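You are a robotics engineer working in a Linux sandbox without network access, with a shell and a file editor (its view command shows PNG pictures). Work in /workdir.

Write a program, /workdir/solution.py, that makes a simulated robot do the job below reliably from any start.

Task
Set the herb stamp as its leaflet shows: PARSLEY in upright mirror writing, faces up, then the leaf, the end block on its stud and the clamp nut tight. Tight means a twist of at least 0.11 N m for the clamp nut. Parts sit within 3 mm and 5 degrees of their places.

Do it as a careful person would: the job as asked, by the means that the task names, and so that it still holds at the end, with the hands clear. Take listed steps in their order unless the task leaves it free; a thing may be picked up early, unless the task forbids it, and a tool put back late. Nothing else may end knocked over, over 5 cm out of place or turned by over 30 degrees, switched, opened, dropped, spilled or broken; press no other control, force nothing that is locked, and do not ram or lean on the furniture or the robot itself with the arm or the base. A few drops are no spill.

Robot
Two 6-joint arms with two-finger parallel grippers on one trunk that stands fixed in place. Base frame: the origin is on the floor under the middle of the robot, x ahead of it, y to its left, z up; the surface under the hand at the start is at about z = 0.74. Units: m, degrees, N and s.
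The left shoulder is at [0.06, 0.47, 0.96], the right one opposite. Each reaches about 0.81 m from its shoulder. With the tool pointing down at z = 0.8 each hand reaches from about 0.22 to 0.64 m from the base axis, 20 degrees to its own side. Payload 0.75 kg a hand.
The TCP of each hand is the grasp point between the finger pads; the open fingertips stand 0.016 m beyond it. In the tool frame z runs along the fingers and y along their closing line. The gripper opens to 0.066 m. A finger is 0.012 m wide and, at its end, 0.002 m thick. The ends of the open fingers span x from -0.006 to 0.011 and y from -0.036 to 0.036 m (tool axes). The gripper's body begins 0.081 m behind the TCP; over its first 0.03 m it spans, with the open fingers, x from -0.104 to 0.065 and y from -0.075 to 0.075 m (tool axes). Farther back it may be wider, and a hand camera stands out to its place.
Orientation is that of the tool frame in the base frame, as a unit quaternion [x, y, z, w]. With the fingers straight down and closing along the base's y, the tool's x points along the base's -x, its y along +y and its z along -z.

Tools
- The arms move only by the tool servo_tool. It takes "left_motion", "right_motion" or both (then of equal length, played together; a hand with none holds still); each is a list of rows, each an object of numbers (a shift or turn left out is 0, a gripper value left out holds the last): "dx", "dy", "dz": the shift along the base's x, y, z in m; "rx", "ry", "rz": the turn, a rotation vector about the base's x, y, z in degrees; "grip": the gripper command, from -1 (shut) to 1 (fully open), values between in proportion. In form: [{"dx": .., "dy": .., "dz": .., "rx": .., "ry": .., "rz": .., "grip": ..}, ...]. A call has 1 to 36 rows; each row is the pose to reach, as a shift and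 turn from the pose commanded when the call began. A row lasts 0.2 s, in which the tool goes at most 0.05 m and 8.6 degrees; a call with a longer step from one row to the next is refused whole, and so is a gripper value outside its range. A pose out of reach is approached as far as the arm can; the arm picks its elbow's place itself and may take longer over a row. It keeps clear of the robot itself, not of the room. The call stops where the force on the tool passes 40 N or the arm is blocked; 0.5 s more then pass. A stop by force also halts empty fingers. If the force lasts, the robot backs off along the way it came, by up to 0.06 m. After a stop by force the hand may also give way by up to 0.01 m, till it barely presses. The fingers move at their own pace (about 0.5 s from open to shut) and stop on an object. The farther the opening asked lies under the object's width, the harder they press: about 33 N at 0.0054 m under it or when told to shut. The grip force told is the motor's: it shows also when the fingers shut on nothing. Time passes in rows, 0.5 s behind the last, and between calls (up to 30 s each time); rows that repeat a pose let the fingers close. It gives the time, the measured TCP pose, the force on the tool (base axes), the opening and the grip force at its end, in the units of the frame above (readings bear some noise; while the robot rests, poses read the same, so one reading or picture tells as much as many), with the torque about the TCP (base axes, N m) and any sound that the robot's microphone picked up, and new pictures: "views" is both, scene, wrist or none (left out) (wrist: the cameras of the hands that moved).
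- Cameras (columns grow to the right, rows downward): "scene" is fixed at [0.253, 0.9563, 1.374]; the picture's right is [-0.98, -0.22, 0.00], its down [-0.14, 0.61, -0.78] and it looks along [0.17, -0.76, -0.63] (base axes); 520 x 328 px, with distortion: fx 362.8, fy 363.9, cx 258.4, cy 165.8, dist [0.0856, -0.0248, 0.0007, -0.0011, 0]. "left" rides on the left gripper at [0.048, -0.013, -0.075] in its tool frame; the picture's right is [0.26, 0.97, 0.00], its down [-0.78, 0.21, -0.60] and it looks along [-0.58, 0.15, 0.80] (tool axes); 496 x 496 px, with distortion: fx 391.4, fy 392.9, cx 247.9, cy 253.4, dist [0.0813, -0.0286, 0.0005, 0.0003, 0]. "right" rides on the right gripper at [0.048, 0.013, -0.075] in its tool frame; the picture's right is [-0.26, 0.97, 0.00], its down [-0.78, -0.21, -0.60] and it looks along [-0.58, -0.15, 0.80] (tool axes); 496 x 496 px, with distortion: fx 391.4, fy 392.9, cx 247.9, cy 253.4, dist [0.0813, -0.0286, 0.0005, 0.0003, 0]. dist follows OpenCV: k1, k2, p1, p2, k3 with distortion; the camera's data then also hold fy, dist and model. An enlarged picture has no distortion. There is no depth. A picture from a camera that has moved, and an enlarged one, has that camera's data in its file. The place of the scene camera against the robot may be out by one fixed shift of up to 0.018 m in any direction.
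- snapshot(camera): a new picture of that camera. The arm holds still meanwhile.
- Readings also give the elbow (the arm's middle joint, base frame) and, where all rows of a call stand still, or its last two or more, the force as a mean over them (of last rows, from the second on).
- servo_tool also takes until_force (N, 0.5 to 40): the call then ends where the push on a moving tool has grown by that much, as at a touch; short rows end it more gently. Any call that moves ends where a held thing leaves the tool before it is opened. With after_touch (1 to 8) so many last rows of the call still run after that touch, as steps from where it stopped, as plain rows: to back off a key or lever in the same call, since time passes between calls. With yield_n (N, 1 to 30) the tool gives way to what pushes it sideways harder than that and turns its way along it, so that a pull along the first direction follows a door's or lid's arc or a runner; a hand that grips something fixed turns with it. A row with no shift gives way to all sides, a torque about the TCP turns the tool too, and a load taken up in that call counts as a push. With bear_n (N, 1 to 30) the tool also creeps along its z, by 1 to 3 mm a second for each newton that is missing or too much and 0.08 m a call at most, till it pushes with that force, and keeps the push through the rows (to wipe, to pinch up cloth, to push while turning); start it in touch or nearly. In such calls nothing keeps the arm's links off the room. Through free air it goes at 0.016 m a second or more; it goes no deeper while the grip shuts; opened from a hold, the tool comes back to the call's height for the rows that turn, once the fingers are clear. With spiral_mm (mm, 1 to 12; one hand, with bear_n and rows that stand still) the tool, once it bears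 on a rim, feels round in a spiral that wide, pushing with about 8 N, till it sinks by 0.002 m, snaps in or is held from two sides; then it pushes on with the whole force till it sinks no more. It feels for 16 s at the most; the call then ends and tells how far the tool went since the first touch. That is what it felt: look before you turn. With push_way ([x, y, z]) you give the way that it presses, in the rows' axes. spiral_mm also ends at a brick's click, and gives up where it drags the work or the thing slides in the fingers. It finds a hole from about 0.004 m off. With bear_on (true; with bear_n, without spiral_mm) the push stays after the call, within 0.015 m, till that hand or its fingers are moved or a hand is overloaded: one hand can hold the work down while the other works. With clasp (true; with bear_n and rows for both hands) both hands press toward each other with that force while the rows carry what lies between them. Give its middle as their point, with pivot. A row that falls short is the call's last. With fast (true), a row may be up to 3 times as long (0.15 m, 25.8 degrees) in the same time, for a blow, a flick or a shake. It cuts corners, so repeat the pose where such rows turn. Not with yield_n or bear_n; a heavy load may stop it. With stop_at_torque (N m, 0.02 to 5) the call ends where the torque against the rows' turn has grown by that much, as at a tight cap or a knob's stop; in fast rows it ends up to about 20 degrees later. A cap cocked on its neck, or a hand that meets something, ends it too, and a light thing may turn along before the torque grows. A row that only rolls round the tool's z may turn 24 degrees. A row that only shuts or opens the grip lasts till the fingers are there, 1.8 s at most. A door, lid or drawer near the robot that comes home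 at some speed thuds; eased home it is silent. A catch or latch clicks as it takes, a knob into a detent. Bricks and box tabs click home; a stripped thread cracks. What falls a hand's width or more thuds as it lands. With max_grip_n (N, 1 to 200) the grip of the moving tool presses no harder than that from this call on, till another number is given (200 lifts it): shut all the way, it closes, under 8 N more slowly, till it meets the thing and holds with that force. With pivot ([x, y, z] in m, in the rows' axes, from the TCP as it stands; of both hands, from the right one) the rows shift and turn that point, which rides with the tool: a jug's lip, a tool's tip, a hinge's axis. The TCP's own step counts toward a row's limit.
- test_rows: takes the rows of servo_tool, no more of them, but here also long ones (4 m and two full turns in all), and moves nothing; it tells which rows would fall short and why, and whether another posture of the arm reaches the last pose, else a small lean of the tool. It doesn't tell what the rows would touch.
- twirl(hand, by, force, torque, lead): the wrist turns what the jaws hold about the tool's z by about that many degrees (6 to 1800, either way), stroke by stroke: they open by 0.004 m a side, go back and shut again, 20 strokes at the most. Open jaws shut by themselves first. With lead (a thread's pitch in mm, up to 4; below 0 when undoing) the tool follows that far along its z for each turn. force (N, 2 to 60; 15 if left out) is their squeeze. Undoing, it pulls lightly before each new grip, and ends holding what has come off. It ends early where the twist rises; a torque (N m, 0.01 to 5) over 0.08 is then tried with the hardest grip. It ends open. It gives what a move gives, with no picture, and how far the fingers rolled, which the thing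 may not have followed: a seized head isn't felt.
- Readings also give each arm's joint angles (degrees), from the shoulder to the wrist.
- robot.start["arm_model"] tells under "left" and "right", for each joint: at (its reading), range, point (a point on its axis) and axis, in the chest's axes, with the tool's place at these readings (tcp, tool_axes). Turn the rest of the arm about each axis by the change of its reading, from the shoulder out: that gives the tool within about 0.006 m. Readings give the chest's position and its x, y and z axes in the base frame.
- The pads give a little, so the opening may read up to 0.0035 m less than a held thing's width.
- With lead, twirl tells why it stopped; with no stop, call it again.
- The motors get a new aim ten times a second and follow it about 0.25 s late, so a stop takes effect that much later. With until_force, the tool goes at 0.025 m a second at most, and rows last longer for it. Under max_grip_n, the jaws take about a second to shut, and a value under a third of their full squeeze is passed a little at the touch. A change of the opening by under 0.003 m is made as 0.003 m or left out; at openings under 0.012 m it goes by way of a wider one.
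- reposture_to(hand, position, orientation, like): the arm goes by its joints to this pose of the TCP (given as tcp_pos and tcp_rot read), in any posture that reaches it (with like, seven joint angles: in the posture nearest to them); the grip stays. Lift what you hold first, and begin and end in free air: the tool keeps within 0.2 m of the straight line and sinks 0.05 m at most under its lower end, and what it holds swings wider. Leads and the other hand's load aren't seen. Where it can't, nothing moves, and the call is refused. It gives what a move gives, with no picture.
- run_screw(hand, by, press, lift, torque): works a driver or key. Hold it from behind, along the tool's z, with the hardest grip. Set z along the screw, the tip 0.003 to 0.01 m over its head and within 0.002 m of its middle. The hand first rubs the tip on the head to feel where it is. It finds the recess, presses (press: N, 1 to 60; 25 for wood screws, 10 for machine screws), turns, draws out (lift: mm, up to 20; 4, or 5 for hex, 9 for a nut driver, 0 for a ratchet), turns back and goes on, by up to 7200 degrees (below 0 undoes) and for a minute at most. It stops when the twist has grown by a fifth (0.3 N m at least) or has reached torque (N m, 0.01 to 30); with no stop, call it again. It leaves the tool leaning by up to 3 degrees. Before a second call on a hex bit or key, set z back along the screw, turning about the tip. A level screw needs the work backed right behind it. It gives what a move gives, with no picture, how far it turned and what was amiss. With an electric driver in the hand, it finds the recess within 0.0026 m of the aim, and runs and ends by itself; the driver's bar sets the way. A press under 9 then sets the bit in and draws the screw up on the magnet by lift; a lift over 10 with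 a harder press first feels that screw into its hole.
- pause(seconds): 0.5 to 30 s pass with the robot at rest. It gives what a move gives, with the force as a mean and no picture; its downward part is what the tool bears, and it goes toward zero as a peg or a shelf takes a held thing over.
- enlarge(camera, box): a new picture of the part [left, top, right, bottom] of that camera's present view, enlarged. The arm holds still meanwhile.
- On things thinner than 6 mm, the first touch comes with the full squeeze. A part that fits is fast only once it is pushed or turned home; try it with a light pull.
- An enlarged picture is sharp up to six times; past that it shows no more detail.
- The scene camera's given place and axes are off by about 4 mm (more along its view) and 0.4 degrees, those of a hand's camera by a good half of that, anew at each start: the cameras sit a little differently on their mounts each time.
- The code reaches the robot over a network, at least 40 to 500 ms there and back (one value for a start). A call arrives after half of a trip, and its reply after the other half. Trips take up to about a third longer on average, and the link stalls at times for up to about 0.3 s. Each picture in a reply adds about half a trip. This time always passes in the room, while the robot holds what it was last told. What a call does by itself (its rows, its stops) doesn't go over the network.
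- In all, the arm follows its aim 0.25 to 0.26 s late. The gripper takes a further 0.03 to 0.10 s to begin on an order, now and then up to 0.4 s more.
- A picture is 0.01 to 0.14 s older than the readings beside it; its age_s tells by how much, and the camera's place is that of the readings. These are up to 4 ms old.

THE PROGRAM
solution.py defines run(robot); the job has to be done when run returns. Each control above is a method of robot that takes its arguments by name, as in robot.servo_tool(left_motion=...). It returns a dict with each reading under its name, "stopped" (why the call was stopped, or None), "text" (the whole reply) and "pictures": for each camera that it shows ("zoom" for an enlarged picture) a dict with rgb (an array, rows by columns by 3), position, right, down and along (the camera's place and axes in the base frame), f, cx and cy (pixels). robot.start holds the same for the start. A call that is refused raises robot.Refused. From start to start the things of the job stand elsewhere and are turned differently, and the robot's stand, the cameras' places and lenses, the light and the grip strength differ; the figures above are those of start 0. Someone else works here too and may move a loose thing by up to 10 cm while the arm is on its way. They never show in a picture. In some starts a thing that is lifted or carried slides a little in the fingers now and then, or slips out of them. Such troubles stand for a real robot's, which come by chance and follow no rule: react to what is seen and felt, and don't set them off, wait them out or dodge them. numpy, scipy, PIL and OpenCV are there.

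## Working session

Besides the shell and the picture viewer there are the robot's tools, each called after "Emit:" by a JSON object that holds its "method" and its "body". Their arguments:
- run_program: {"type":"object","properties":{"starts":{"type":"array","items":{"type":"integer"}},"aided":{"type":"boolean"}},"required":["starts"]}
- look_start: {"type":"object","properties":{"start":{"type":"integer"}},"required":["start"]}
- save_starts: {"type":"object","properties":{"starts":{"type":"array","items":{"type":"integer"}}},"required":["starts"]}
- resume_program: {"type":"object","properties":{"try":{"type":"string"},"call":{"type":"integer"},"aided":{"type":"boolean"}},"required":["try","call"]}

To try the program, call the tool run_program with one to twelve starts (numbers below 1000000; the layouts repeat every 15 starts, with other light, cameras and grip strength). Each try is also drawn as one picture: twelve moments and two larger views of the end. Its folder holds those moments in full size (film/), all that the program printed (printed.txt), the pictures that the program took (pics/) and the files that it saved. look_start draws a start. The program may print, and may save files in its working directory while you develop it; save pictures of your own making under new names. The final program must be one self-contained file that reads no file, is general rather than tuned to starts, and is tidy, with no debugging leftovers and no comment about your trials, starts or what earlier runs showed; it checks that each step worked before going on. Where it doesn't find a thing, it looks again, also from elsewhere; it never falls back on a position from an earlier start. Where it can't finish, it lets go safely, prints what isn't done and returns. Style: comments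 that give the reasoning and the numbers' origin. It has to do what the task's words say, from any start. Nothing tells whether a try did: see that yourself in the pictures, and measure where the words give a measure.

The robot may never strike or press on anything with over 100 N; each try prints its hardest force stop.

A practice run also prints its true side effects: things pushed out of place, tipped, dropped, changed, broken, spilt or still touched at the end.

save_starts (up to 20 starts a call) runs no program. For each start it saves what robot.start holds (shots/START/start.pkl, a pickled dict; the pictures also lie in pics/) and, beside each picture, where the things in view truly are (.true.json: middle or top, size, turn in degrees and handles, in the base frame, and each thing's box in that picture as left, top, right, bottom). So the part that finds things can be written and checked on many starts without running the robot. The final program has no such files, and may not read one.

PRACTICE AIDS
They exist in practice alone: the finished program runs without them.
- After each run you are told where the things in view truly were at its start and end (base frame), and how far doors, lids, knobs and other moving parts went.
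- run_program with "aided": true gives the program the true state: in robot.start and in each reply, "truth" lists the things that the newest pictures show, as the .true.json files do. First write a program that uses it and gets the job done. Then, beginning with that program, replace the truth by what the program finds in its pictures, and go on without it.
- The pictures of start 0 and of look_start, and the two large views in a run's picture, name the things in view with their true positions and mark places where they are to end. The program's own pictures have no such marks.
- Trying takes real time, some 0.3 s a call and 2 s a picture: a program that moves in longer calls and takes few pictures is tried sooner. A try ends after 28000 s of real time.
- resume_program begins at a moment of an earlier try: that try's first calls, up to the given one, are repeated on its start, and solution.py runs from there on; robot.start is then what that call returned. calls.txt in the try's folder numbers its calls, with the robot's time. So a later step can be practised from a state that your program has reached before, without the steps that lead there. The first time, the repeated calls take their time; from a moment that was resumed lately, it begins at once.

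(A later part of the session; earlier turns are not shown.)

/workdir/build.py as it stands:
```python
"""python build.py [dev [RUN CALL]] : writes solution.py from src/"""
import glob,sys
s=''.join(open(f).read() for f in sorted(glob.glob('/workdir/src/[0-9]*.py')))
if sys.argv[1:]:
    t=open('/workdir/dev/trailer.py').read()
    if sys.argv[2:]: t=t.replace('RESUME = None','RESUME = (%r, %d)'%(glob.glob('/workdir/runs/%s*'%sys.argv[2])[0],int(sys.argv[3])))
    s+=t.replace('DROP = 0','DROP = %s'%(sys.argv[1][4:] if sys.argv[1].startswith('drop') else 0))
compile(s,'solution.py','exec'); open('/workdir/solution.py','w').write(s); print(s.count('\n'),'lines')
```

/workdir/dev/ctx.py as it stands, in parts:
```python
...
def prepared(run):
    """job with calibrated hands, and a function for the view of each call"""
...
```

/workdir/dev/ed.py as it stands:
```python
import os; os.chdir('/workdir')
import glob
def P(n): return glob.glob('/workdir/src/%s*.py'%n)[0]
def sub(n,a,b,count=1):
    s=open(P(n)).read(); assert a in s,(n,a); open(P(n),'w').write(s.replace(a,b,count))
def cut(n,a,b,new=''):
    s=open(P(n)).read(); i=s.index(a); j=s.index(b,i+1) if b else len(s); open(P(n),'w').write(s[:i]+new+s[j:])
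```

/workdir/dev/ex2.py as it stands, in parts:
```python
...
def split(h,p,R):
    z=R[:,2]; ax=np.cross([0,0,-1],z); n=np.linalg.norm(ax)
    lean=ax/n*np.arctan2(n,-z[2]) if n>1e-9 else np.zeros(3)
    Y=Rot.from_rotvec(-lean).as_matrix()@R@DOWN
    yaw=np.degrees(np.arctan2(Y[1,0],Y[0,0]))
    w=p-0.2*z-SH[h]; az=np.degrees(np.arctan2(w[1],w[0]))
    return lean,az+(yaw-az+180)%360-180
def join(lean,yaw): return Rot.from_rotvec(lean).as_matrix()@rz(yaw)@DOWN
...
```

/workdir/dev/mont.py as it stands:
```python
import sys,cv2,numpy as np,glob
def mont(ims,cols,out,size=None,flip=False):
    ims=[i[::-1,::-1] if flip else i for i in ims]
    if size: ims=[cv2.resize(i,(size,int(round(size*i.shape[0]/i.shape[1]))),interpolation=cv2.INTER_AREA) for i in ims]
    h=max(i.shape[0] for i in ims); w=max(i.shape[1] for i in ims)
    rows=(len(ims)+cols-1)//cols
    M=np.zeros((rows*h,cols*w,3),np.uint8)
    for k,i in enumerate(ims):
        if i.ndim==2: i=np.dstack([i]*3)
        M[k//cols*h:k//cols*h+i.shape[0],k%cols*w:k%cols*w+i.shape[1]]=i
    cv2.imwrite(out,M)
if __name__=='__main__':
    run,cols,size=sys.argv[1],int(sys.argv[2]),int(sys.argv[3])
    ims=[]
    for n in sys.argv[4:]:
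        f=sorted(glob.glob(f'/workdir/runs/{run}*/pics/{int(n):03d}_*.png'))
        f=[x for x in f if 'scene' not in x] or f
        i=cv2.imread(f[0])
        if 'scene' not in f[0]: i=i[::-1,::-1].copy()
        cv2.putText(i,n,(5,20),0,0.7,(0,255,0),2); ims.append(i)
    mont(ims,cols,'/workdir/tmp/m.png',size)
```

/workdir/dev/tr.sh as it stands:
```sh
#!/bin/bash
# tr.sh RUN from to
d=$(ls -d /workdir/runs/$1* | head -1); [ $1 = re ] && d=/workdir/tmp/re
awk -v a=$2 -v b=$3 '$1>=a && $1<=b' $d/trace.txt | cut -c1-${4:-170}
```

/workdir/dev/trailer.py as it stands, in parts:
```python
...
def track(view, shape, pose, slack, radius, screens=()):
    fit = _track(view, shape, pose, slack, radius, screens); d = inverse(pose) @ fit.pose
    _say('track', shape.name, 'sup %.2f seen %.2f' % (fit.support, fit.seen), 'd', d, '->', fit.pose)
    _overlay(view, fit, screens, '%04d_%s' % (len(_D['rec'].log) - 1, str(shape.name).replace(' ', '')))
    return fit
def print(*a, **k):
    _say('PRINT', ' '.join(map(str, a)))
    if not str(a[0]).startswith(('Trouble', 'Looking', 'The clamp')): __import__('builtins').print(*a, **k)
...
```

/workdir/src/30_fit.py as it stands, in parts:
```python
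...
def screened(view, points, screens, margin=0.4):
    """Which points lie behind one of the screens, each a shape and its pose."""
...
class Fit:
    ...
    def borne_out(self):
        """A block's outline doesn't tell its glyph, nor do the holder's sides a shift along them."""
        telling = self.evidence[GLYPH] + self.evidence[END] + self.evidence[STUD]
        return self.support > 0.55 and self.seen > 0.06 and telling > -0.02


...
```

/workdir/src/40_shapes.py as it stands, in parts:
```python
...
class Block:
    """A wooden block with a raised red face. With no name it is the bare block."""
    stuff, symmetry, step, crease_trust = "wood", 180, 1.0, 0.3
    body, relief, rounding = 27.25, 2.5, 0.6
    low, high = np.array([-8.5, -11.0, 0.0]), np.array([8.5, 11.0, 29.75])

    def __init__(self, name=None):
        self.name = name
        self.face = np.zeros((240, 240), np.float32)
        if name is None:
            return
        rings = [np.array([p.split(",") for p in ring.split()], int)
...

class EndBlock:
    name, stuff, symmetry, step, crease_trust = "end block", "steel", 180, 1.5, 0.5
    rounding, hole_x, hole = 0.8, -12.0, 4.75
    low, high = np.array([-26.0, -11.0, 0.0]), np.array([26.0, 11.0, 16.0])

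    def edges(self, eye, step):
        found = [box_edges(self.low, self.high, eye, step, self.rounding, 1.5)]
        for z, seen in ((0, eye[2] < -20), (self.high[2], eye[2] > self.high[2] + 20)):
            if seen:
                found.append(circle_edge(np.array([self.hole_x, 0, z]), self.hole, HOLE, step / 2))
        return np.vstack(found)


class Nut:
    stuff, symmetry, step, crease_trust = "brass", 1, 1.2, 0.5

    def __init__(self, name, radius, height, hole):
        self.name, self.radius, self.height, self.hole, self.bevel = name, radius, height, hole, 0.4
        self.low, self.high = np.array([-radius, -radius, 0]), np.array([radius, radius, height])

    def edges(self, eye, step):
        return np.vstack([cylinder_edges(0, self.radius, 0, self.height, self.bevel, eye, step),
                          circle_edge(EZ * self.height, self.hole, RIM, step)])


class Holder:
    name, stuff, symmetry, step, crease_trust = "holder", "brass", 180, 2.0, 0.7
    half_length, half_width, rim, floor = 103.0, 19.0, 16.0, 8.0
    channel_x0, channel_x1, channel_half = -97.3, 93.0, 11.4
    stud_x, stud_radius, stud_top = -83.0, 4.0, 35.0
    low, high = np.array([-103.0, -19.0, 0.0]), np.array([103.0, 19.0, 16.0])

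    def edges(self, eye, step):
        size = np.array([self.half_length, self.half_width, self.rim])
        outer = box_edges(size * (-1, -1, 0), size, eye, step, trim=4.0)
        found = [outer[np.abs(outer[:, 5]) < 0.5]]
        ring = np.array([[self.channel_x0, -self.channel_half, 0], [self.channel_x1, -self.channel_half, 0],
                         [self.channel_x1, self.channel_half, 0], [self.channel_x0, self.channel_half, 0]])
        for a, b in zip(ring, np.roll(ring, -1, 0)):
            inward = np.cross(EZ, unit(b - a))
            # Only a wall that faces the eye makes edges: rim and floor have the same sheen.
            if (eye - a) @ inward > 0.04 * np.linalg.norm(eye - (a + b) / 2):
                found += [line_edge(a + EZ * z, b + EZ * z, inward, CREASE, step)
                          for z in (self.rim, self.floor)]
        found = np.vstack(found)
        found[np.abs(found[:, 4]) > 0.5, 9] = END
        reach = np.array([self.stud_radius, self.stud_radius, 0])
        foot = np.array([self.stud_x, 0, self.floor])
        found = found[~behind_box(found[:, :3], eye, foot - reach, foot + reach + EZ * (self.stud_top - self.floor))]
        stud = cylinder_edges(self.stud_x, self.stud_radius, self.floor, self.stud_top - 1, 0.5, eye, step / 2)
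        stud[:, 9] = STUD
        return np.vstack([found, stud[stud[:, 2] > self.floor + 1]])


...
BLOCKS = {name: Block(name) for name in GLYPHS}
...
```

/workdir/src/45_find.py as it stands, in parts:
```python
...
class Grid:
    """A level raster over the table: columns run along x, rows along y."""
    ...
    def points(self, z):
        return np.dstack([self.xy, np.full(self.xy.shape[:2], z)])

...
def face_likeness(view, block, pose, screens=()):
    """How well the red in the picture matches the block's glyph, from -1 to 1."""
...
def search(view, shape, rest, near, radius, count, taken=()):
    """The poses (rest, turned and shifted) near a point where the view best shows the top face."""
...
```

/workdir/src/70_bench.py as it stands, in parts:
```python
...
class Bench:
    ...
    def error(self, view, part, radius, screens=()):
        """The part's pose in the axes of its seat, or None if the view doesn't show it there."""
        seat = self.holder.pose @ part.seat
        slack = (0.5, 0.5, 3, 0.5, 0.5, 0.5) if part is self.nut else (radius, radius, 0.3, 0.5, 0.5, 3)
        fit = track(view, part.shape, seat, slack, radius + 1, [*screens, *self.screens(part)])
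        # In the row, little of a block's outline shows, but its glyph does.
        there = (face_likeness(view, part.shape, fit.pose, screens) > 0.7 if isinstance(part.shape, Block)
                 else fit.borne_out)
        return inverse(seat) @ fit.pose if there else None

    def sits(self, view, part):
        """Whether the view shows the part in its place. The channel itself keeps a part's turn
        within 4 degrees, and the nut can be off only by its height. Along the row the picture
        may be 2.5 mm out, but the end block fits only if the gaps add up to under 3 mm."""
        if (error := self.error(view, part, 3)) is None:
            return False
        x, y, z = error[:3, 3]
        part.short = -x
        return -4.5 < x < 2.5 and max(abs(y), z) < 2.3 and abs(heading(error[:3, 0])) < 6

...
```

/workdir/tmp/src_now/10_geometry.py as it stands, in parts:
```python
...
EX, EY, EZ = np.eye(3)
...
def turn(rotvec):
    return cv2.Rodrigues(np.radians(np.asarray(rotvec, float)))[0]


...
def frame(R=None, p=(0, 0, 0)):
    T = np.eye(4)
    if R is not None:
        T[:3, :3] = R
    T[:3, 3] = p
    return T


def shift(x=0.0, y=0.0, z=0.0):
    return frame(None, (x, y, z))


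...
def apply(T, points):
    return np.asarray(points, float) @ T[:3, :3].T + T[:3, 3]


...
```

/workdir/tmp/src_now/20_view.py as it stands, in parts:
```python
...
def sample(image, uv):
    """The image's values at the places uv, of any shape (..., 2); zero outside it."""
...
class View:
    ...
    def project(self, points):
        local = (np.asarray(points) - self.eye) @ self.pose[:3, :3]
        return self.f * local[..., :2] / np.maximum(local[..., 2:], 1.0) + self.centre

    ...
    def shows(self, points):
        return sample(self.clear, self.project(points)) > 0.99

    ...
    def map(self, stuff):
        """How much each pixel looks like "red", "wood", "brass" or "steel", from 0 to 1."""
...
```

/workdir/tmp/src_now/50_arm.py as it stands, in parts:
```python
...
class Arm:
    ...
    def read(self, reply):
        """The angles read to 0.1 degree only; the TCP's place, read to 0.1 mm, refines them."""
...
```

```bash
cd /workdir && python - <<'E'
import glob,re,collections
C=collections.defaultdict(list)
for f in sorted(glob.glob('runs/03[3-9]*/trace.txt')+glob.glob('runs/04*/trace.txt')):
    ls=open(f).read().split('\n')
    for k,l in enumerate(ls[:-1]):
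        m=re.search(r'track (end block|clamp nut|\S+) sup (\S+) seen (\S+) d \[(.*?)\|',l)
        if m and 0.35<float(m[2])<0.6:
            nxt=ls[k+1].split()
            C[(m[1] if len(m[1])>4 else 'block',nxt[1] if len(nxt)>1 else '')].append((f[5:17],l.split()[0],m[1][:4],m[2],m[3],m[4]))
for k,v in C.items():
    print(k,len(v))
    if k[1] not in('sits',): print('   ',' ; '.join(' '.join(e) for e in v[:9]))
E
```

```text
('block', 'hold') 9
    033_start148 255 L 0.56 0.51 -0.1 0.0 0.2 ; 033_start153 219 L 0.56 0.57 -0.0 0.0 -0.1 ; 037_start158 307 L 0.42 0.69 -6.3 -0.5 -2.8 ; 037_start158 312 L 0.54 0.63 -2.7 0.2 -7.2 ; 041_start203 117 R 0.55 0.56 0.0 0.0 -0.1 ; 041_start203 120 R 0.53 0.56 -0.9 0.1 2.2 ; 041_start203 178 L 0.59 0.56 -0.1 -0.2 0.3 ; 041_start203 182 L 0.58 0.56 0.0 -0.1 0.1 ; 041_start203 203 E 0.57 0.56 -0.2 -0.0 0.8
('holder', 'holder') 1
    033_start148 455 hold 0.46 0.37 1.4 -1.8 -4.5
('holder', 'track') 3
    033_start148 493 hold 0.50 0.48 -1.4 8.0 6.1 ; 033_start149 260 hold 0.41 0.34 -0.4 -2.6 1.1 ; 040_start172 631 hold 0.45 0.19 -4.0 3.8 -11.2
('holder', 'PRINT') 2
    033_start149 260 hold 0.41 0.34 -0.4 -2.6 1.1 ; 039_start170 76 hold 0.58 0.71 0.8 -1.8 6.7
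('block', 'PRINT') 6
    033_start150 203 E 0.43 1.00 12.7 -0.0 -0.5 ; 033_start150 240 None 0.53 1.00 2.1 1.0 1.2 ; 040_start188 143 None 0.51 0.81 -0.0 -1.9 -0.2 ; 040_start188 255 None 0.44 0.70 1.5 -0.7 1.7 ; 040_start188 276 None 0.49 0.94 2.9 -0.3 7.8 ; 041_start205 226 None 0.50 1.00 0.0 0.9 -0.4
('block', 'seen') 10
    033_start150 215 None 0.37 1.00 2.3 0.3 -1.3 ; 033_start150 217 None 0.56 1.00 3.1 1.1 11.9 ; 033_start150 219 None 0.54 1.00 -3.3 -0.2 0.4 ; 033_start152 131 R 0.59 1.00 1.4 -1.3 2.4 ; 033_start153 288 leaf 0.59 1.00 -0.9 2.8 1.8 ; 040_start172 128 None 0.57 1.00 -4.8 0.5 1.0 ; 040_start188 238 None 0.53 0.50 -0.2 -0.8 -2.9 ; 040_start188 248 None 0.53 0.88 -1.0 0.8 0.3 ; 040_start188 272 None 0.36 1.00 2.5 -9.8 -9.8
('block', 'sits') 62
('block', 'move') 3
    036_start163 273 L 0.58 0.35 0.5 -0.5 0.3 ; 041_start203 159 R 0.59 0.41 -0.3 -0.0 -0.0 ; 041_start208 268 L 0.58 0.37 -1.3 -0.2 0.2
('end block', 'sits') 11
('end block', 'seen') 7
    039_start170 445 end  0.56 0.97 -1.0 -0.7 2.2 ; 039_start170 571 end  0.55 1.00 0.4 0.0 0.5 ; 039_start173 423 end  0.59 1.00 -0.5 0.0 0.7 ; 040_start172 399 end  0.56 1.00 6.4 0.1 -2.8 ; 040_start172 405 end  0.56 1.00 1.0 -0.2 -1.4 ; 040_start172 407 end  0.59 1.00 -0.8 0.3 1.5 ; 041_start203 314 end  0.57 1.00 0.0 -0.2 0.1
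('end block', 'PRINT') 3
    039_start173 402 end  0.45 1.00 3.7 3.4 11.0 ; 040_start179 461 end  0.41 1.00 9.5 -10.2 -10.2 ; 041_start203 299 end  0.52 1.00 0.1 0.0 -0.0
('end block', 'hold') 1
    040_start179 434 end  0.59 0.69 0.2 -0.8 0.2
('clamp nut', 'seen') 4
    040_start195 516 clam 0.56 1.00 -5.7 -6.1 -8.5 ; 040_start195 518 clam 0.58 1.00 0.1 -3.0 -4.0 ; 040_start195 579 clam 0.58 1.00 -0.5 1.7 2.9 ; 040_start195 586 clam 0.56 1.00 -0.2 0.3 -2.7
('clamp nut', 'hold') 1
    040_start195 574 clam 0.59 0.76 0.7 2.9 -0.6
```

```bash
cd /workdir/dev && cat > _e.py <<'E'
from ed import *
sub('30','self.support > 0.55 and','self.support > self.shape.least_support and')
sub('40','''    stuff, symmetry, step, crease_trust = "wood", 180, 1.0, 0.3
''','''    stuff, symmetry, step, crease_trust, least_support = "wood", 180, 1.0, 0.3, 0.55
''')
sub('40','''class EndBlock:
    name, stuff, symmetry, step, crease_trust = "end block", "steel", 180, 1.5, 0.5
''','''class EndBlock:
    """It is dark, and loses a good part of its edges in the hand's shadow."""
    name, stuff, symmetry, step, crease_trust, least_support = "end block", "steel", 180, 1.5, 0.5, 0.48
''')
sub('40','''    stuff, symmetry, step, crease_trust = "brass", 1, 1.2, 0.5
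''','''    stuff, symmetry, step, crease_trust, least_support = "brass", 1, 1.2, 0.5, 0.55
''')
sub('40','''    name, stuff, symmetry, step, crease_trust = "holder", "brass", 180, 2.0, 0.7
''','''    name, stuff, symmetry, step, crease_trust, least_support = "holder", "brass", 180, 2.0, 0.7, 0.55
''')
sub('70','''        return -4.5 < x < 2.5 and max''','''        return abs(x) < 4.5 and max''')
E
python _e.py; cat > e2.py <<'E'
from ctx import *
job,L,first,V=prepared('041_start203'); b=job.bench
v=V(139)
R=frame(turn(EZ*71.8),(327.9,109.2,748.6)); S=frame(turn(EZ*71.4)@turn(EX*9),(319.1,84.5,762.1))
f=track(v,BLOCKS['S'],S,(2,2,2,2,2,2),3); S=f.pose
f=track(v,BLOCKS['R'],R,(3,3,.3,.5,.5,3),4,[(BLOCKS['S'],S)])
say(f.support,f.evidence,face_likeness(v,BLOCKS['R'],f.pose,[(BLOCKS['S'],S)]),face_likeness(v,BLOCKS['R'],f.pose,[(BLOCKS['S'],shift(z=-100))]))
g=Grid((-8,-10.5),(8,10.5),12.0); pts=apply(f.pose,g.points(Block.body).reshape(-1,3)); 
rg=sample(v.map('r-g'),v.project(pts)).reshape(g.xy.shape[:2]); rgb=sample(v.rgb,v.project(pts)).reshape(*g.xy.shape[:2],3)
sc=screened(v,pts,[(BLOCKS['S'],S)],1.0).reshape(rg.shape)|~v.shows(pts).reshape(rg.shape)
red=sample(v.map('red'),v.project(pts)).reshape(rg.shape)
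cv2.imwrite('/workdir/tmp/m.png',np.hstack([rgb[...,::-1],*[np.dstack([a*255]*3) for a in (rg,sc*1.0,red)]]).clip(0,255))
E
python e2.py
```

```text
0.5654936284528637 [np.float64(0.2679621982591921), np.float64(0.03145792146528414), np.float64(0.24802942139827988), np.float64(0.0), np.float64(0.0), np.float64(0.0)] 0.6837587356567383 0.7051738500595093[ WARN:0@1.874] global loadsave.cpp:1063 imwrite_ Unsupported depth image for selected encoder is fallbacked to CV_8U.
```

View /workdir/tmp/m.png

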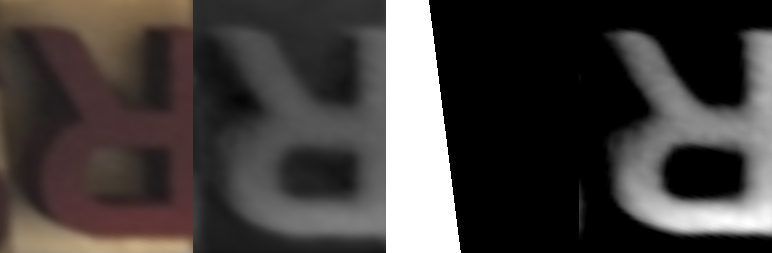

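```bash
cd /workdir && sed -i 's/fit.pose, screens) > 0.7 if/fit.pose, screens) > 0.6 if/' src/70_bench.py && bash dev/tr.sh 041_start202 50 66 160 | grep -v "move [lr]"; bash dev/tr.sh 041_start203 234 247 160| grep -v "move [lr]"; bash dev/tr.sh 041_start205 219 294 160 | grep -v "move [lr]"; bash dev/tr.sh 041_start207 380 398 160| grep -v "move [lr]"
```

```text
  50   track holder sup 0.92 seen 0.95 d [-0.1 0.4 -0.6|-0.5 0.0 -0.1] -> [537.4 -294.2 740.1|-0.5 0.0 93.8]
  50   seen holder [ 537.3 -294.1  748.1] y93.8 true [ 535 -290  758] y94 t0
  50 ferry P
  50  take P grasp(right w22 lean20 skew0 along0 cost30)
  53    track P sup 0.00 seen 1.00 d [-7.6 -8.7 -0.7|0.0 -0.0 0.1] -> [576.2 -146.3 735.7|0.0 -0.0 0.7]
  53 PRINT Trouble: the P is not where it was
  53 recover
  53  seek P
  53   PRINT Looking for the P
  53   look_over [ 583.7 -137.6  751.3] 130 955.00
  58  found P [528.9 -69.4 738.2|0.0 0.0 -1.5] true [525 -67 755] y-1 t0
  58 inspect
  61   track holder sup 0.93 seen 0.93 d [-0.1 0.1 0.3|-0.3 0.0 0.0] -> [537.3 -294.2 740.4|-0.3 0.0 93.8]
  61   seen holder [ 537.2 -294.2  748.4] y93.8 true [ 535 -290  758] y94 t0
  61 ferry P
  61  take P grasp(right w17 lean-25 skew0 along0 cost38)
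  64    track P sup 0.89 seen 1.00 d [-1.0 0.2 2.6|0.0 -0.4 1.2] -> [528.0 -69.2 740.8|0.0 -0.4 -0.3]
  64    seen P [527.9 -69.2 755.7] y-0.3 true [525 -67 755] y-1 t0
  66    track P sup 0.90 seen 1.00 d [0.1 0.1 0.0|0.1 -0.3 -0.3] -> [528.0 -69.1 740.8|0.1 -0.3 -0.6]
  66    seen P [527.9 -69.1 755.7] y-0.6 true [525 -67 755] y-1 t0
 234   track holder sup 0.99 seen 0.22 d [0.0 0.4 0.4|0.0 0.3 0.0] -> [312.8 59.7 742.8|0.0 0.3 71.8]
 234   seen holder [312.8  59.8 750.8] y71.8 true [309  61 758] y72 t0
 234   track A sup 0.72 seen 0.47 d [0.2 0.5 -0.2|0.5 0.1 1.4] -> [333.5 124.2 750.6|0.5 0.1 73.2]
 234   sits A True
 234 ferry leaf
 234  take leaf grasp(left w22 lean40 skew-9 along0 cost97)
 237    track leaf sup 0.00 seen 1.00 d [0.4 0.0 0.1|0.0 0.0 -0.0] -> [720.3 415.6 736.9|0.0 0.0 38.6]
 237 PRINT Trouble: the leaf is not where it was
 237 recover
 237  seek leaf
 237   PRINT Looking for the leaf
 237   look_over [719.9 415.3 751.7] 130 955.00
 240  found leaf [778.8 370.0 738.4|0.0 0.0 38.2] true [771 371 755] y38 t0
 240 inspect
 243   track holder sup 0.95 seen 0.64 d [0.1 -0.7 -0.1|-1.1 0.7 0.0] -> [313.5 59.6 742.7|-1.1 0.7 71.8]
 243   seen holder [313.4  59.8 750.7] y71.8 true [309  61 758] y72 t0
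 243   track P sup 0.81 seen 0.41 d [-1.3 -0.2 -0.1|-0.0 0.0 0.3] -> [339.6 138.8 750.7|-0.0 0.0 72.1]
 243   sits P True
 243   track A sup 0.66 seen 0.42 d [-1.2 0.4 -0.1|-0.0 0.0 0.7] -> [333.8 122.8 750.6|-0.0 0.0 72.5]
 243   sits A True
 243   track R sup 0.73 seen 0.44 d [-0.9 0.4 -0.1|0.0 0.1 -0.4] -> [328.5 107.0 750.6|0.0 0.1 71.4]
 243   sits R True
 243   track S sup 0.73 seen 0.49 d [-0.8 0.5 -0.2|-0.1 0.1 -0.3] -> [323.2 91.0 750.6|-0.1 0.1 71.5]
 243   sits S True
 243   track L sup 0.72 seen 0.43 d [-0.4 0.6 -0.1|0.2 0.0 0.2] -> [317.9 75.2 750.6|0.2 0.0 72.0]
 243   sits L True
 243   track E sup 0.74 seen 0.53 d [-0.5 0.1 -0.2|0.1 0.1 0.1] -> [313.0 58.9 750.6|0.1 0.1 71.9]
 243   sits E True
 243   track Y sup 0.72 seen 0.97 d [-0.8 0.0 -0.1|-0.3 -0.7 0.7] -> [307.7 42.4 750.6|-0.3 -0.7 72.5]
 243   sits Y True
 243 ferry leaf
 243  take leaf grasp(left w17 lean57 skew30 along0 cost275)
 246    track leaf sup 0.71 seen 1.00 d [-0.6 2.8 0.7|0.8 0.2 -0.3] -> [776.7 371.8 739.1|0.8 0.2 37.9]
 246    seen leaf [776.8 371.7 754. ] y37.9 true [771 371 755] y38 t0
 219   track holder sup 0.94 seen 0.74 d [0.3 0.8 -0.8|-0.2 0.1 -0.3] -> [436.3 -229.0 739.9|-0.2 0.1 -111.8]
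 219   seen holder [ 436.3 -229.   747.9] y-111.8 true [ 431 -231  758] y-112 t0
 219   track P sup 0.93 seen 0.46 d [0.1 -0.3 -0.1|0.0 0.1 -0.3] -> [404.6 -307.4 747.8|0.0 0.1 -112.0]
 219   sits P True
 219   track A sup 0.92 seen 0.41 d [0.1 -0.1 -0.1|0.1 0.1 0.0] -> [411.1 -291.7 747.9|0.1 0.1 -111.8]
 219   sits A True
 219   track R sup 0.92 seen 0.42 d [0.2 -0.3 -0.1|-0.0 0.1 -0.2] -> [417.2 -276.0 747.9|-0.0 0.1 -112.0]
 219   sits R True
 219   track S sup 0.87 seen 0.97 d [-0.6 0.1 -0.3|0.2 -0.3 0.7] -> [424.2 -259.6 747.6|0.2 -0.3 -111.1]
 219   sits S True
 219 ferry L
 219  take L grasp(left w17 lean40 skew0 along0 cost66)
 224    track None sup 0.64 seen 1.00 d [-2.0 -1.4 -1.2|-0.4 0.1 0.8] -> [644.9 186.0 751.9|89.6 -0.8 96.2]
 224    seen L [659.7 187.6 752. ] y96.2 true [656 188 751] y-85 t90
 226    track None sup 0.50 seen 1.00 d [0.0 0.9 -0.4|0.3 -0.6 0.1] -> [644.4 186.0 752.9|90.3 -0.1 95.6]
 226 PRINT Trouble: the L is not where it was
 226 recover
 227   grip 49.00 w49.0 f0 [654.6 187.4 763.3|y6.0 l40.1]
 228  seek L
 228   PRINT Looking for the L
 228   look_over [659.7 187.6 752. ] 130 955.00
 233  found L [647.9 188.5 752.6|90.0 0.0 95.7] true [656 188 751] y-85 t90
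 233 inspect
 238   track holder sup 0.92 seen 0.73 d [0.1 0.2 0.1|-0.3 0.1 0.0] -> [436.4 -229.2 740.1|-0.3 0.1 -111.7]
 238   seen holder [ 436.5 -229.2  748.1] y-111.7 true [ 431 -231  758] y-112 t0
 238   track P sup 0.93 seen 0.45 d [0.0 -0.3 -0.1|0.0 0.1 -0.4] -> [404.9 -307.6 748.0|0.0 0.1 -112.1]
 238   sits P True
 238   track A sup 0.89 seen 0.41 d [0.0 -0.1 -0.1|0.1 0.1 -0.4] -> [411.3 -291.8 748.0|0.1 0.1 -112.1]
 238   sits A True
 238   track R sup 0.91 seen 0.42 d [0.1 -0.3 -0.1|-0.0 0.1 -0.0] -> [417.4 -276.1 748.0|-0.0 0.1 -111.8]
 238   sits R True
 238   track S sup 0.86 seen 0.97 d [-0.6 0.1 -0.3|0.2 -0.3 0.3] -> [424.4 -259.8 747.7|0.2 -0.3 -111.4]
 238   sits S True
 238 ferry L
 238  take L grasp(left w17 lean-35 skew0 along0 cost76)
 244    track None sup 0.80 seen 1.00 d [-2.0 0.2 -1.7|-0.9 -0.6 0.4] -> [646.3 186.4 752.7|89.1 -0.4 95.1]
 244    seen L [661.1 187.7 753. ] y95.1 true [656 188 751] y-85 t90
 246    track None sup 0.82 seen 1.00 d [0.1 -0.0 -0.3|-0.6 0.0 0.2] -> [646.0 186.4 753.0|89.4 -0.2 95.1]
 246    seen L [660.8 187.8 753.1] y95.1 true [656 188 751] y-85 t90
 247    grip 0 w16.0 f22 [656.8 186.5 759.8|y-175.2 l35.4]
 247  put_down left [351.4 -47.1 751.0|90.0 0.0 -30.0]
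 251    track None sup 0.91 seen 0.60 d [-0.5 1.1 1.0|-1.0 0.6 0.3] -> [351.6 -46.9 812.2|88.7 0.0 -29.3]
 251    hold [11.2 0.5 1.2|y90.0 l56.0] w16.0 at [351.6 -46.9 812.2|88.7 0.0 -29.3] true [339 -58 815] y150 t89
 252   let_go left
 254     grip 35.00 w35.0 f0 [347.1 -56.0 755.0|y59.9 l35.3]
 255  seek L
 255   PRINT Looking for the L
 255   look_over [344.6 -60.3 749.6] 130 955.00
 265  found L [351.2 -44.9 749.5|90.0 -0.0 -28.3] true [339 -59 751] y150 t90
 265 ferry L
 265  take L grasp(right w17 lean-35 skew18 along0 cost106)
 271    track None sup 0.75 seen 1.00 d [0.2 0.2 0.4|0.2 -2.3 0.3] -> [351.2 -45.4 749.7|90.2 -0.3 -30.5]
 271    seen L [343.6 -58.2 749.7] y-30.5 true [339 -59 751] y150 t90
 273    track None sup 0.80 seen 1.00 d [-0.4 -0.3 0.5|-0.3 0.0 1.0] -> [350.6 -45.6 749.4|89.7 -1.0 -30.5]
 273    seen L [343.  -58.4 749.5] y-30.5 true [339 -59 751] y150 t90
 277    grip 0 w16.1 f22 [343.2 -63.6 756.1|y-103.0 l35.1]
 277  put_down right [344.0 -60.0 740.0|0.0 0.0 -150.0]
 281    track None sup 0.91 seen 0.66 d [-0.2 0.6 -0.2|-0.6 0.4 -0.4] -> [344.9 -59.7 799.6|-0.8 0.4 -150.5]
 281    hold [-12.4 -0.2 -16.0|54.4 0.6 90.1] w16.1 at [344.9 -59.7 799.6|-0.8 0.4 -150.5] true [341 -60 816] y29 t2
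 282   let_go right
 284     grip 40.40 w40.1 f0 [346.1 -64.7 757.6|y120.1 l55.0]
 285  seek L
 285   PRINT Looking for the L
 285   look_over [343.3 -59.6 753.1] 130 955.00
 294  found L [347.4 -61.4 740.1|-0.0 -0.0 29.2] true [340 -60 755] y30 t0
 294 set_part L grasp(right w22 lean0 skew0 along0 cost0)
 294  take L grasp(right w22 lean0 skew0 along0 cost0)
 381    track clamp nut sup 0.80 seen 1.00 d [-0.2 0.4 0.5|-0.4 0.0 -0.0] -> [488.7 108.7 741.4|-0.4 0.0 -0.0]
 381    seen clamp nut [488.7 108.8 747.4] y-0.0 true [485 109 746] y-81 t0
 382    grip 0 w24.5 f33 [489.9 108.0 759.9|y-0.2 l0.2]
 382  put_down left [344.0 -12.0 740.0|0.0 0.0 0.0]
 383    STOP stopped in row 5 (left hand): the held thing left the tool; the commanded pose is now the measured one
 383 PRINT Trouble: stopped in row 5 (left hand): the held thing left the tool; the commanded pose is now the measured one
 383 recover
 384   grip 20 w20.2 f0 [486.3 102.3 820.5|y0.1 l0.2]
 384  seek clamp nut
 384   PRINT Looking for the clamp nut
 384   look_over [486.  101.1 808.2] 130 955.00
 385     renewed left [486.4 102.3 820.6|y0.1 l0.2] 1013.70
 388  found clamp nut [489.7 122.8 738.8|0.0 0.0 -0.0] true [484 124 746] y-66 t0
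 388 inspect
 393   track holder sup 0.96 seen 0.46 d [-0.4 -0.1 0.0|-0.9 0.4 0.1] -> [453.5 -186.3 741.6|-0.9 0.4 -94.2]
 393   seen holder [ 453.6 -186.4  749.6] y-94.2 true [ 453 -186  758] y-94 t0
 393   track P sup 0.89 seen 0.43 d [0.3 -0.1 -0.1|-0.1 0.1 -0.4] -> [447.2 -271.0 749.5|-0.1 0.1 -94.6]
 393   sits P True
 393   track A sup 0.89 seen 0.42 d [0.4 0.1 -0.1|-0.3 0.1 -0.7] -> [448.7 -254.1 749.5|-0.3 0.1 -94.9]
 393   sits A True
 393   track R sup 0.91 seen 0.42 d [0.4 -0.1 -0.1|0.0 0.1 0.1] -> [449.7 -237.2 749.5|0.0 0.1 -94.2]
 393   sits R True
 393   track S sup 0.94 seen 0.42 d [0.5 -0.2 -0.1|0.1 0.1 0.2] -> [450.9 -220.2 749.5|0.1 0.1 -94.0]
 393   sits S True
 393   track L sup 0.93 seen 0.40 d [0.6 0.1 -0.0|0.0 0.0 0.3] -> [452.4 -203.4 749.6|0.0 0.0 -93.9]
 393   sits L True
 393   track E sup 0.94 seen 0.50 d [0.5 -0.1 -0.1|-0.0 0.1 0.3] -> [453.5 -186.4 749.5|-0.0 0.1 -93.9]
 393   sits E True
 393   track Y sup 0.97 seen 0.38 d [0.6 0.2 -0.0|0.0 -0.0 -0.0] -> [455.1 -169.6 749.6|0.0 -0.0 -94.3]
 393   sits Y True
 393   track leaf sup 0.76 seen 0.66 d [0.6 0.7 -0.1|0.6 -0.1 0.9] -> [456.8 -152.6 749.5|0.6 -0.1 -93.3]
 393   sits leaf True
 393   track end block sup 0.61 seen 0.64 d [0.1 -0.1 -0.1|0.2 0.3 0.3] -> [458.8 -115.7 749.5|0.2 0.3 -93.9]
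 393   sits end block True
 393 ferry clamp nut
 393  take clamp nut grasp(left w26 lean0 skew0 along0 cost0)
 398    track clamp nut sup 0.81 seen 1.00 d [-1.3 0.5 1.8|-0.0 -0.0 0.0] -> [488.5 123.3 740.6|-0.0 -0.0 0.0]
 398    seen clamp nut [488.5 123.3 746.6] y-0.0 true [484 124 746] y-66 t0
```

```bash
cd /workdir && python build.py dev && cp -r src snap/src_042
```

```text
2393 lines
```

Emit:
{"method": "run_program", "body": {"starts": [209,210,211,212,213,214,215], "aided": true}}

```text
start 209: the program ran to its end; ended at 1174 s after 474 calls; force stops 0; side effects: none; picture: runs/042_start209/film.png
truly, at the start (base frame, m): stamp holder middle [0.385, 0.156, 0.758], turned 12.0 degrees; letter e block middle [0.388, 0.281, 0.755], turned -21.0 degrees; letter s block middle [0.355, 0.364, 0.755], turned -32.0 degrees; letter a block middle [0.669, 0.466, 0.755], turned 136.0 degrees; letter p block middle [0.632, 0.22, 0.755], turned 3.0 degrees; leaf block middle [0.402, 0.001, 0.755], turned -46.0 degrees; letter y block middle [0.598, 0.116, 0.755], turned -146.0 degrees; letter r block middle [0.295, 0.294, 0.755], turned -87.0 degrees; letter l block middle [0.558, 0.042, 0.755], turned 83.0 degrees; end block middle [0.464, 0.036, 0.748], turned 73.0 degrees; clamp nut middle [0.437, -0.074, 0.746], turned 36.0 degrees; letter f block middle [0.487, 0.413, 0.763], turned -90.0 degrees; letter t block middle [0.539, 0.329, 0.763], turned -90.0 degrees; letter board middle [0.539, 0.35, 0.746], turned -90.0 degrees; letter b block middle [0.591, 0.371, 0.763], turned -90.0 degrees; letter v block middle [0.591, 0.287, 0.763], turned -90.0 degrees
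truly, at the end (base frame, m): stamp holder middle [0.397, 0.154, 0.758], turned 11.0 degrees; letter e block middle [0.396, 0.154, 0.763], turned 11.0 degrees; letter s block middle [0.43, 0.161, 0.763], turned 11.0 degrees; letter a block middle [0.463, 0.167, 0.763], turned 11.0 degrees; letter p block middle [0.48, 0.17, 0.763], turned 11.0 degrees; leaf block middle [0.363, 0.148, 0.763], turned 11.0 degrees; letter y block middle [0.38, 0.151, 0.763], turned 11.0 degrees; letter r block middle [0.447, 0.164, 0.763], turned 11.0 degrees; letter l block middle [0.413, 0.157, 0.763], turned 11.0 degrees; end block middle [0.327, 0.141, 0.756], turned 11.0 degrees; clamp nut middle [0.316, 0.139, 0.77], turned 34.0 degrees; clover die middle [0.459, -0.59, 0.747], turned -90.0 degrees; ribbon die middle [0.449, -0.51, 0.747], turned -90.0 degrees; square die middle [0.464, -0.67, 0.747], turned -90.0 degrees; letter f block middle [0.487, 0.413, 0.763], turned -90.0 degrees; piston middle [0.541, -0.555, 0.753], turned -90.0 degrees
The stamp is set and the clamp nut is tight.
calls 475 sim 1174 real 637 cpu 140

start 210: the program ran to its end; ended at 977 s after 391 calls; force stops 0; side effects: none; picture: runs/042_start210/film.png
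truly, at the start (base frame, m): stamp holder middle [0.312, 0.168, 0.758], turned -68.0 degrees; letter e block middle [0.596, 0.322, 0.755], turned 114.0 degrees; letter s block middle [0.563, 0.14, 0.755], turned 133.0 degrees; letter a block middle [0.551, 0.321, 0.755], turned -51.0 degrees; letter p block middle [0.635, 0.215, 0.762], turned -150.0 degrees; leaf block middle [0.503, 0.616, 0.755], turned -22.0 degrees; letter y block middle [0.432, 0.089, 0.755], turned 146.0 degrees; letter r block middle [0.49, 0.275, 0.755], turned 113.0 degrees; letter l block middle [0.538, 0.21, 0.755], turned -138.0 degrees; end block middle [0.482, 0.178, 0.748], turned 108.0 degrees; clamp nut middle [0.496, -0.024, 0.746], turned -22.0 degrees; thumb nut middle [0.444, -0.12, 0.747], turned -90.0 degrees; thumb nut middle [0.514, -0.11, 0.747], turned -90.0 degrees; press screw middle [0.619, -0.11, 0.776], turned -90.0 degrees; bridge bar middle [0.439, -0.255, 0.746], turned -87.0 degrees; screw holder middle [0.619, -0.11, 0.757], turned -90.0 degrees
truly, at the end (base frame, m): stamp holder middle [0.32, 0.162, 0.758], turned -68.0 degrees; letter e block middle [0.319, 0.163, 0.763], turned -68.0 degrees; letter s block middle [0.332, 0.131, 0.763], turned -68.0 degrees; letter a block middle [0.344, 0.1, 0.763], turned -68.0 degrees; letter p block middle [0.351, 0.084, 0.763], turned -68.0 degrees; leaf block middle [0.307, 0.195, 0.763], turned -69.0 degrees; letter y block middle [0.313, 0.179, 0.763], turned -68.0 degrees; letter r block middle [0.338, 0.115, 0.763], turned -68.0 degrees; letter l block middle [0.325, 0.147, 0.763], turned -68.0 degrees; end block middle [0.293, 0.229, 0.756], turned -69.0 degrees; clamp nut middle [0.289, 0.239, 0.77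], turned -97.0 degrees; square die middle [0.464, -0.57, 0.747], turned -90.0 degrees; letter f block middle [0.487, 0.513, 0.763], turned -90.0 degrees; clover die middle [0.459, -0.49, 0.747], turned -90.0 degrees; ribbon die middle [0.449, -0.41, 0.747], turned -90.0 degrees; letter t block middle [0.539, 0.429, 0.763], turned -90.0 degrees
The stamp is set and the clamp nut is tight.
calls 392 sim 977 real 533 cpu 81

start 211: the program ran to its end; ended at 1020 s after 429 calls; force stops 0; side effects: none; picture: runs/042_start211/film.png
truly, at the start (base frame, m): stamp holder middle [0.491, 0.045, 0.758], turned 6.0 degrees; letter e block middle [0.579, 0.122, 0.755], turned -44.0 degrees; letter s block middle [0.414, 0.149, 0.755], turned -45.0 degrees; letter a block middle [0.346, 0.181, 0.755], turned 143.0 degrees; letter p block middle [0.402, 0.108, 0.755], turned 12.0 degrees; leaf block middle [0.528, 0.117, 0.755], turned -3.0 degrees; letter y block middle [0.662, 0.36, 0.755], turned 97.0 degrees; letter r block middle [0.416, 0.255, 0.755], turned 37.0 degrees; letter l block middle [0.482, -0.085, 0.755], turned 95.0 degrees; end block middle [0.429, -0.041, 0.748], turned -166.0 degrees; clamp nut middle [0.466, -0.145, 0.746], turned 164.0 degrees; letter f block middle [0.487, 0.313, 0.763], turned -90.0 degrees; letter t block middle [0.539, 0.229, 0.763], turned -90.0 degrees; letter board middle [0.539, 0.25, 0.746], turned -90.0 degrees; letter b block middle [0.591, 0.271, 0.763], turned -90.0 degrees; letter v block middle [0.591, 0.187, 0.763], turned -90.0 degrees
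truly, at the end (base frame, m): stamp holder middle [0.372, 0.042, 0.758], turned 27.0 degrees; letter e block middle [0.371, 0.041, 0.763], turned 27.0 degrees; letter s block middle [0.401, 0.057, 0.763], turned 27.0 degrees; letter a block middle [0.432, 0.072, 0.763], turned 27.0 degrees; letter p block middle [0.447, 0.08, 0.763], turned 27.0 degrees; leaf block middle [0.34, 0.026, 0.763], turned 27.0 degrees; letter y block middle [0.356, 0.033, 0.763], turned 27.0 degrees; letter r block middle [0.416, 0.065, 0.763], turned 27.0 degrees; letter l block middle [0.386, 0.049, 0.763], turned 27.0 degrees; end block middle [0.309, 0.009, 0.756], turned 27.0 degrees; clamp nut middle [0.298, 0.004, 0.77], turned 87.0 degrees; ribbon die middle [0.449, -0.61, 0.747], turned -90.0 degrees; clover die middle [0.459, -0.69, 0.747], turned -90.0 degrees; bridge bar middle [0.439, -0.455, 0.746], turned -87.0 degrees; square die middle [0.464, -0.77, 0.747], turned -90.0 degrees; piston middle [0.541, -0.655, 0.753], turned -90.0 degrees
The stamp is set and the clamp nut is tight.
calls 430 sim 1020 real 541 cpu 90

start 212: the program ran to its end; ended at 1610 s after 627 calls; force stops 0; side effects: none; picture: runs/042_start212/film.png
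truly, at the start (base frame, m): stamp holder middle [0.396, -0.064, 0.758], turned -164.0 degrees; letter e block middle [0.427, 0.174, 0.755], turned -78.0 degrees; letter s block middle [0.493, 0.341, 0.755], turned -112.0 degrees; letter a block middle [0.602, -0.142, 0.762], turned -51.0 degrees; letter p block middle [0.403, 0.253, 0.755], turned -110.0 degrees; leaf block middle [0.543, -0.06, 0.755], turned 155.0 degrees; letter y block middle [0.441, -0.168, 0.755], turned 87.0 degrees; letter r block middle [0.646, 0.08, 0.755], turned 172.0 degrees; letter l block middle [0.69, 0.17, 0.755], turned 34.0 degrees; end block middle [0.332, 0.039, 0.748], turned 90.0 degrees; clamp nut middle [0.49, -0.297, 0.746], turned -120.0 degrees; letter f block middle [0.487, 0.213, 0.763], turned -90.0 degrees; letter t block middle [0.539, 0.129, 0.763], turned -90.0 degrees; letter board middle [0.539, 0.15, 0.746], turned -90.0 degrees; thumb nut middle [0.444, -0.42, 0.747], turned -90.0 degrees; herb marker middle [0.632, -0.206, 0.743], turned -75.0 degrees
truly, at the end (base frame, m): stamp holder middle [0.404, -0.102, 0.758], turned 172.0 degrees; letter e block middle [0.405, -0.102, 0.763], turned 172.0 degrees; letter s block middle [0.371, -0.098, 0.763], turned 172.0 degrees; letter a block middle [0.338, -0.093, 0.763], turned 172.0 degrees; letter p block middle [0.321, -0.09, 0.763], turned 172.0 degrees; leaf block middle [0.439, -0.107, 0.763], turned 172.0 degrees; letter y block middle [0.422, -0.105, 0.763], turned 172.0 degrees; letter r block middle [0.354, -0.095, 0.763], turned 172.0 degrees; letter l block middle [0.388, -0.1, 0.763], turned 172.0 degrees; end block middle [0.475, -0.112, 0.756], turned 171.0 degrees; clamp nut middle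 [0.486, -0.114, 0.77], turned 43.0 degrees; bridge bar middle [0.439, -0.555, 0.746], turned -87.0 degrees; ribbon die middle [0.449, -0.71, 0.747], turned -90.0 degrees; thumb nut middle [0.444, -0.42, 0.747], turned -90.0 degrees; clover die middle [0.459, -0.79, 0.747], turned -90.0 degrees; piston middle [0.541, -0.755, 0.753], turned -90.0 degrees
The stamp is set and the clamp nut is tight.
calls 628 sim 1609 real 717 cpu 109

start 213: the program ran to its end; ended at 1590 s after 619 calls; force stops 0; side effects: none; picture: runs/042_start213/film.png
truly, at the start (base frame, m): stamp holder middle [0.373, -0.034, 0.758], turned 15.0 degrees; letter e block middle [0.77, 0.401, 0.755], turned 93.0 degrees; letter s block middle [0.582, 0.122, 0.755], turned 75.0 degrees; letter a block middle [0.657, 0.107, 0.755], turned 134.0 degrees; letter p block middle [0.564, 0.057, 0.755], turned 13.0 degrees; leaf block middle [0.429, 0.321, 0.755], turned -29.0 degrees; letter y block middle [0.354, 0.199, 0.755], turned 16.0 degrees; letter r block middle [0.706, 0.337, 0.755], turned -153.0 degrees; letter l block middle [0.378, 0.324, 0.755], turned -140.0 degrees; end block middle [0.399, 0.106, 0.748], turned -77.0 degrees; clamp nut middle [0.564, 0.174, 0.746], turned -60.0 degrees; letter f block middle [0.537, 0.363, 0.763], turned -90.0 degrees; letter t block middle [0.589, 0.279, 0.763], turned -90.0 degrees; letter board middle [0.589, 0.3, 0.746], turned -90.0 degrees; letter b block middle [0.641, 0.321, 0.763], turned -90.0 degrees; letter v block middle [0.641, 0.237, 0.763], turned -90.0 degrees
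truly, at the end (base frame, m): stamp holder middle [0.347, 0.029, 0.758], turned 51.0 degrees; letter s block middle [0.368, 0.055, 0.763], turned 50.0 degrees; letter a block middle [0.39, 0.081, 0.763], turned 50.0 degrees; letter p block middle [0.4, 0.095, 0.763], turned 50.0 degrees; letter r block middle [0.379, 0.068, 0.763], turned 50.0 degrees; clamp nut middle [0.294, -0.035, 0.77], turned -148.0 degrees; ribbon die middle [0.499, -0.56, 0.747], turned -90.0 degrees; clover die middle [0.509, -0.64, 0.747], turned -90.0 degrees; square die middle [0.514, -0.72, 0.747], turned -90.0 degrees; bridge bar middle [0.489, -0.405, 0.746], turned -87.0 degrees; piston middle [0.591, -0.605, 0.753], turned -90.0 degrees; letter f block middle [0.537, 0.363, 0.763], turned -90.0 degrees
Not done, as the end block is nowhere to be seen. Still to be set: leaf, end block, clamp nut
calls 620 sim 1589 real 807 cpu 200

start 214: the program ran to its end; ended at 1295 s after 481 calls; force stops 0; side effects: none; picture: runs/042_start214/film.png
truly, at the start (base frame, m): stamp holder middle [0.421, -0.127, 0.758], turned 54.0 degrees; letter e block middle [0.48, 0.019, 0.755], turned -106.0 degrees; letter s block middle [0.54, -0.02, 0.755], turned 97.0 degrees; letter a block middle [0.403, 0.25, 0.755], turned 26.0 degrees; letter p block middle [0.382, 0.14, 0.755], turned 60.0 degrees; leaf block middle [0.585, -0.03, 0.755], turned -172.0 degrees; letter y block middle [0.443, 0.31, 0.755], turned -89.0 degrees; letter r block middle [0.741, 0.21, 0.755], turned 173.0 degrees; letter l block middle [0.595, -0.114, 0.755], turned 108.0 degrees; end block middle [0.551, -0.184, 0.748], turned 88.0 degrees; clamp nut middle [0.461, -0.301, 0.746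], turned -90.0 degrees; thumb nut middle [0.444, -0.42, 0.747], turned -90.0 degrees; thumb nut middle [0.514, -0.41, 0.747], turned -90.0 degrees; letter f block middle [0.487, 0.213, 0.763], turned -90.0 degrees; letter t block middle [0.539, 0.129, 0.763], turned -90.0 degrees; letter board middle [0.539, 0.15, 0.746], turned -90.0 degrees
truly, at the end (base frame, m): stamp holder middle [0.304, 0.045, 0.758], turned 75.0 degrees; letter e block middle [0.304, 0.044, 0.763], turned 75.0 degrees; letter s block middle [0.312, 0.077, 0.763], turned 75.0 degrees; letter a block middle [0.321, 0.11, 0.763], turned 75.0 degrees; letter p block middle [0.326, 0.126, 0.763], turned 75.0 degrees; leaf block middle [0.295, 0.011, 0.763], turned 75.0 degrees; letter y block middle [0.299, 0.028, 0.763], turned 75.0 degrees; letter r block middle [0.317, 0.094, 0.763], turned 75.0 degrees; letter l block middle [0.308, 0.061, 0.763], turned 75.0 degrees; end block middle [0.286, -0.024, 0.756], turned 75.0 degrees; clamp nut middle [0.282, -0.035, 0.77], turned 15.0 degrees; bridge bar middle [0.439, -0.555, 0.746], turned -87.0 degrees; ribbon die middle [0.449, -0.71, 0.747], turned -90.0 degrees; thumb nut middle [0.444, -0.42, 0.747], turned -90.0 degrees; clover die middle [0.459, -0.79, 0.747], turned -90.0 degrees; piston middle [0.541, -0.755, 0.753], turned -90.0 degrees
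The stamp is set and the clamp nut is tight.
calls 482 sim 1294 real 628 cpu 95

start 215: the program ran to its end; ended at 1043 s after 420 calls; force stops 0; side effects: none; picture: runs/042_start215/film.png
truly, at the start (base frame, m): stamp holder middle [0.545, -0.002, 0.758], turned -95.0 degrees; letter e block middle [0.343, 0.355, 0.755], turned -5.0 degrees; letter s block middle [0.333, 0.13, 0.755], turned -160.0 degrees; letter a block middle [0.681, 0.263, 0.755], turned -127.0 degrees; letter p block middle [0.518, 0.226, 0.755], turned -151.0 degrees; leaf block middle [0.447, 0.036, 0.755], turned 129.0 degrees; letter y block middle [0.347, 0.178, 0.755], turned 163.0 degrees; letter r block middle [0.417, 0.351, 0.755], turned 3.0 degrees; letter l block middle [0.581, 0.153, 0.748], turned 35.0 degrees; end block middle [0.395, 0.293, 0.748], turned -36.0 degrees; clamp nut middle [0.487, -0.136, 0.746], turned -166.0 degrees; letter t block middle [0.539, 0.329, 0.763], turned -90.0 degrees; letter f block middle [0.487, 0.413, 0.763], turned -90.0 degrees; letter board middle [0.539, 0.35, 0.746], turned -90.0 degrees; letter v block middle [0.591, 0.287, 0.763], turned -90.0 degrees; letter b block middle [0.591, 0.371, 0.763], turned -90.0 degrees
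truly, at the end (base frame, m): stamp holder middle [0.446, 0.13, 0.758], turned -106.0 degrees; letter e block middle [0.447, 0.13, 0.763], turned -106.0 degrees; letter s block middle [0.437, 0.098, 0.763], turned -106.0 degrees; letter a block middle [0.428, 0.065, 0.763], turned -107.0 degrees; letter p block middle [0.423, 0.048, 0.763], turned -107.0 degrees; leaf block middle [0.456, 0.163, 0.763], turned -106.0 degrees; letter y block middle [0.451, 0.146, 0.763], turned -106.0 degrees; letter r block middle [0.432, 0.081, 0.763], turned -107.0 degrees; letter l block middle [0.442, 0.114, 0.763], turned -106.0 degrees; end block middle [0.466, 0.198, 0.756], turned -107.0 degrees; clamp nut middle [0.469, 0.209, 0.77], turned 76.0 degrees; clover die middle [0.459, -0.59, 0.747], turned -90.0 degrees; square die middle [0.464, -0.67, 0.747], turned -90.0 degrees; piston middle [0.541, -0.555, 0.753], turned -90.0 degrees; letter f block middle [0.487, 0.413, 0.763], turned -90.0 degrees; clay slug middle [0.629, -0.615, 0.767], turned -90.0 degrees
The stamp is set and the clamp nut is tight.
calls 421 sim 1043 real 591 cpu 112
```

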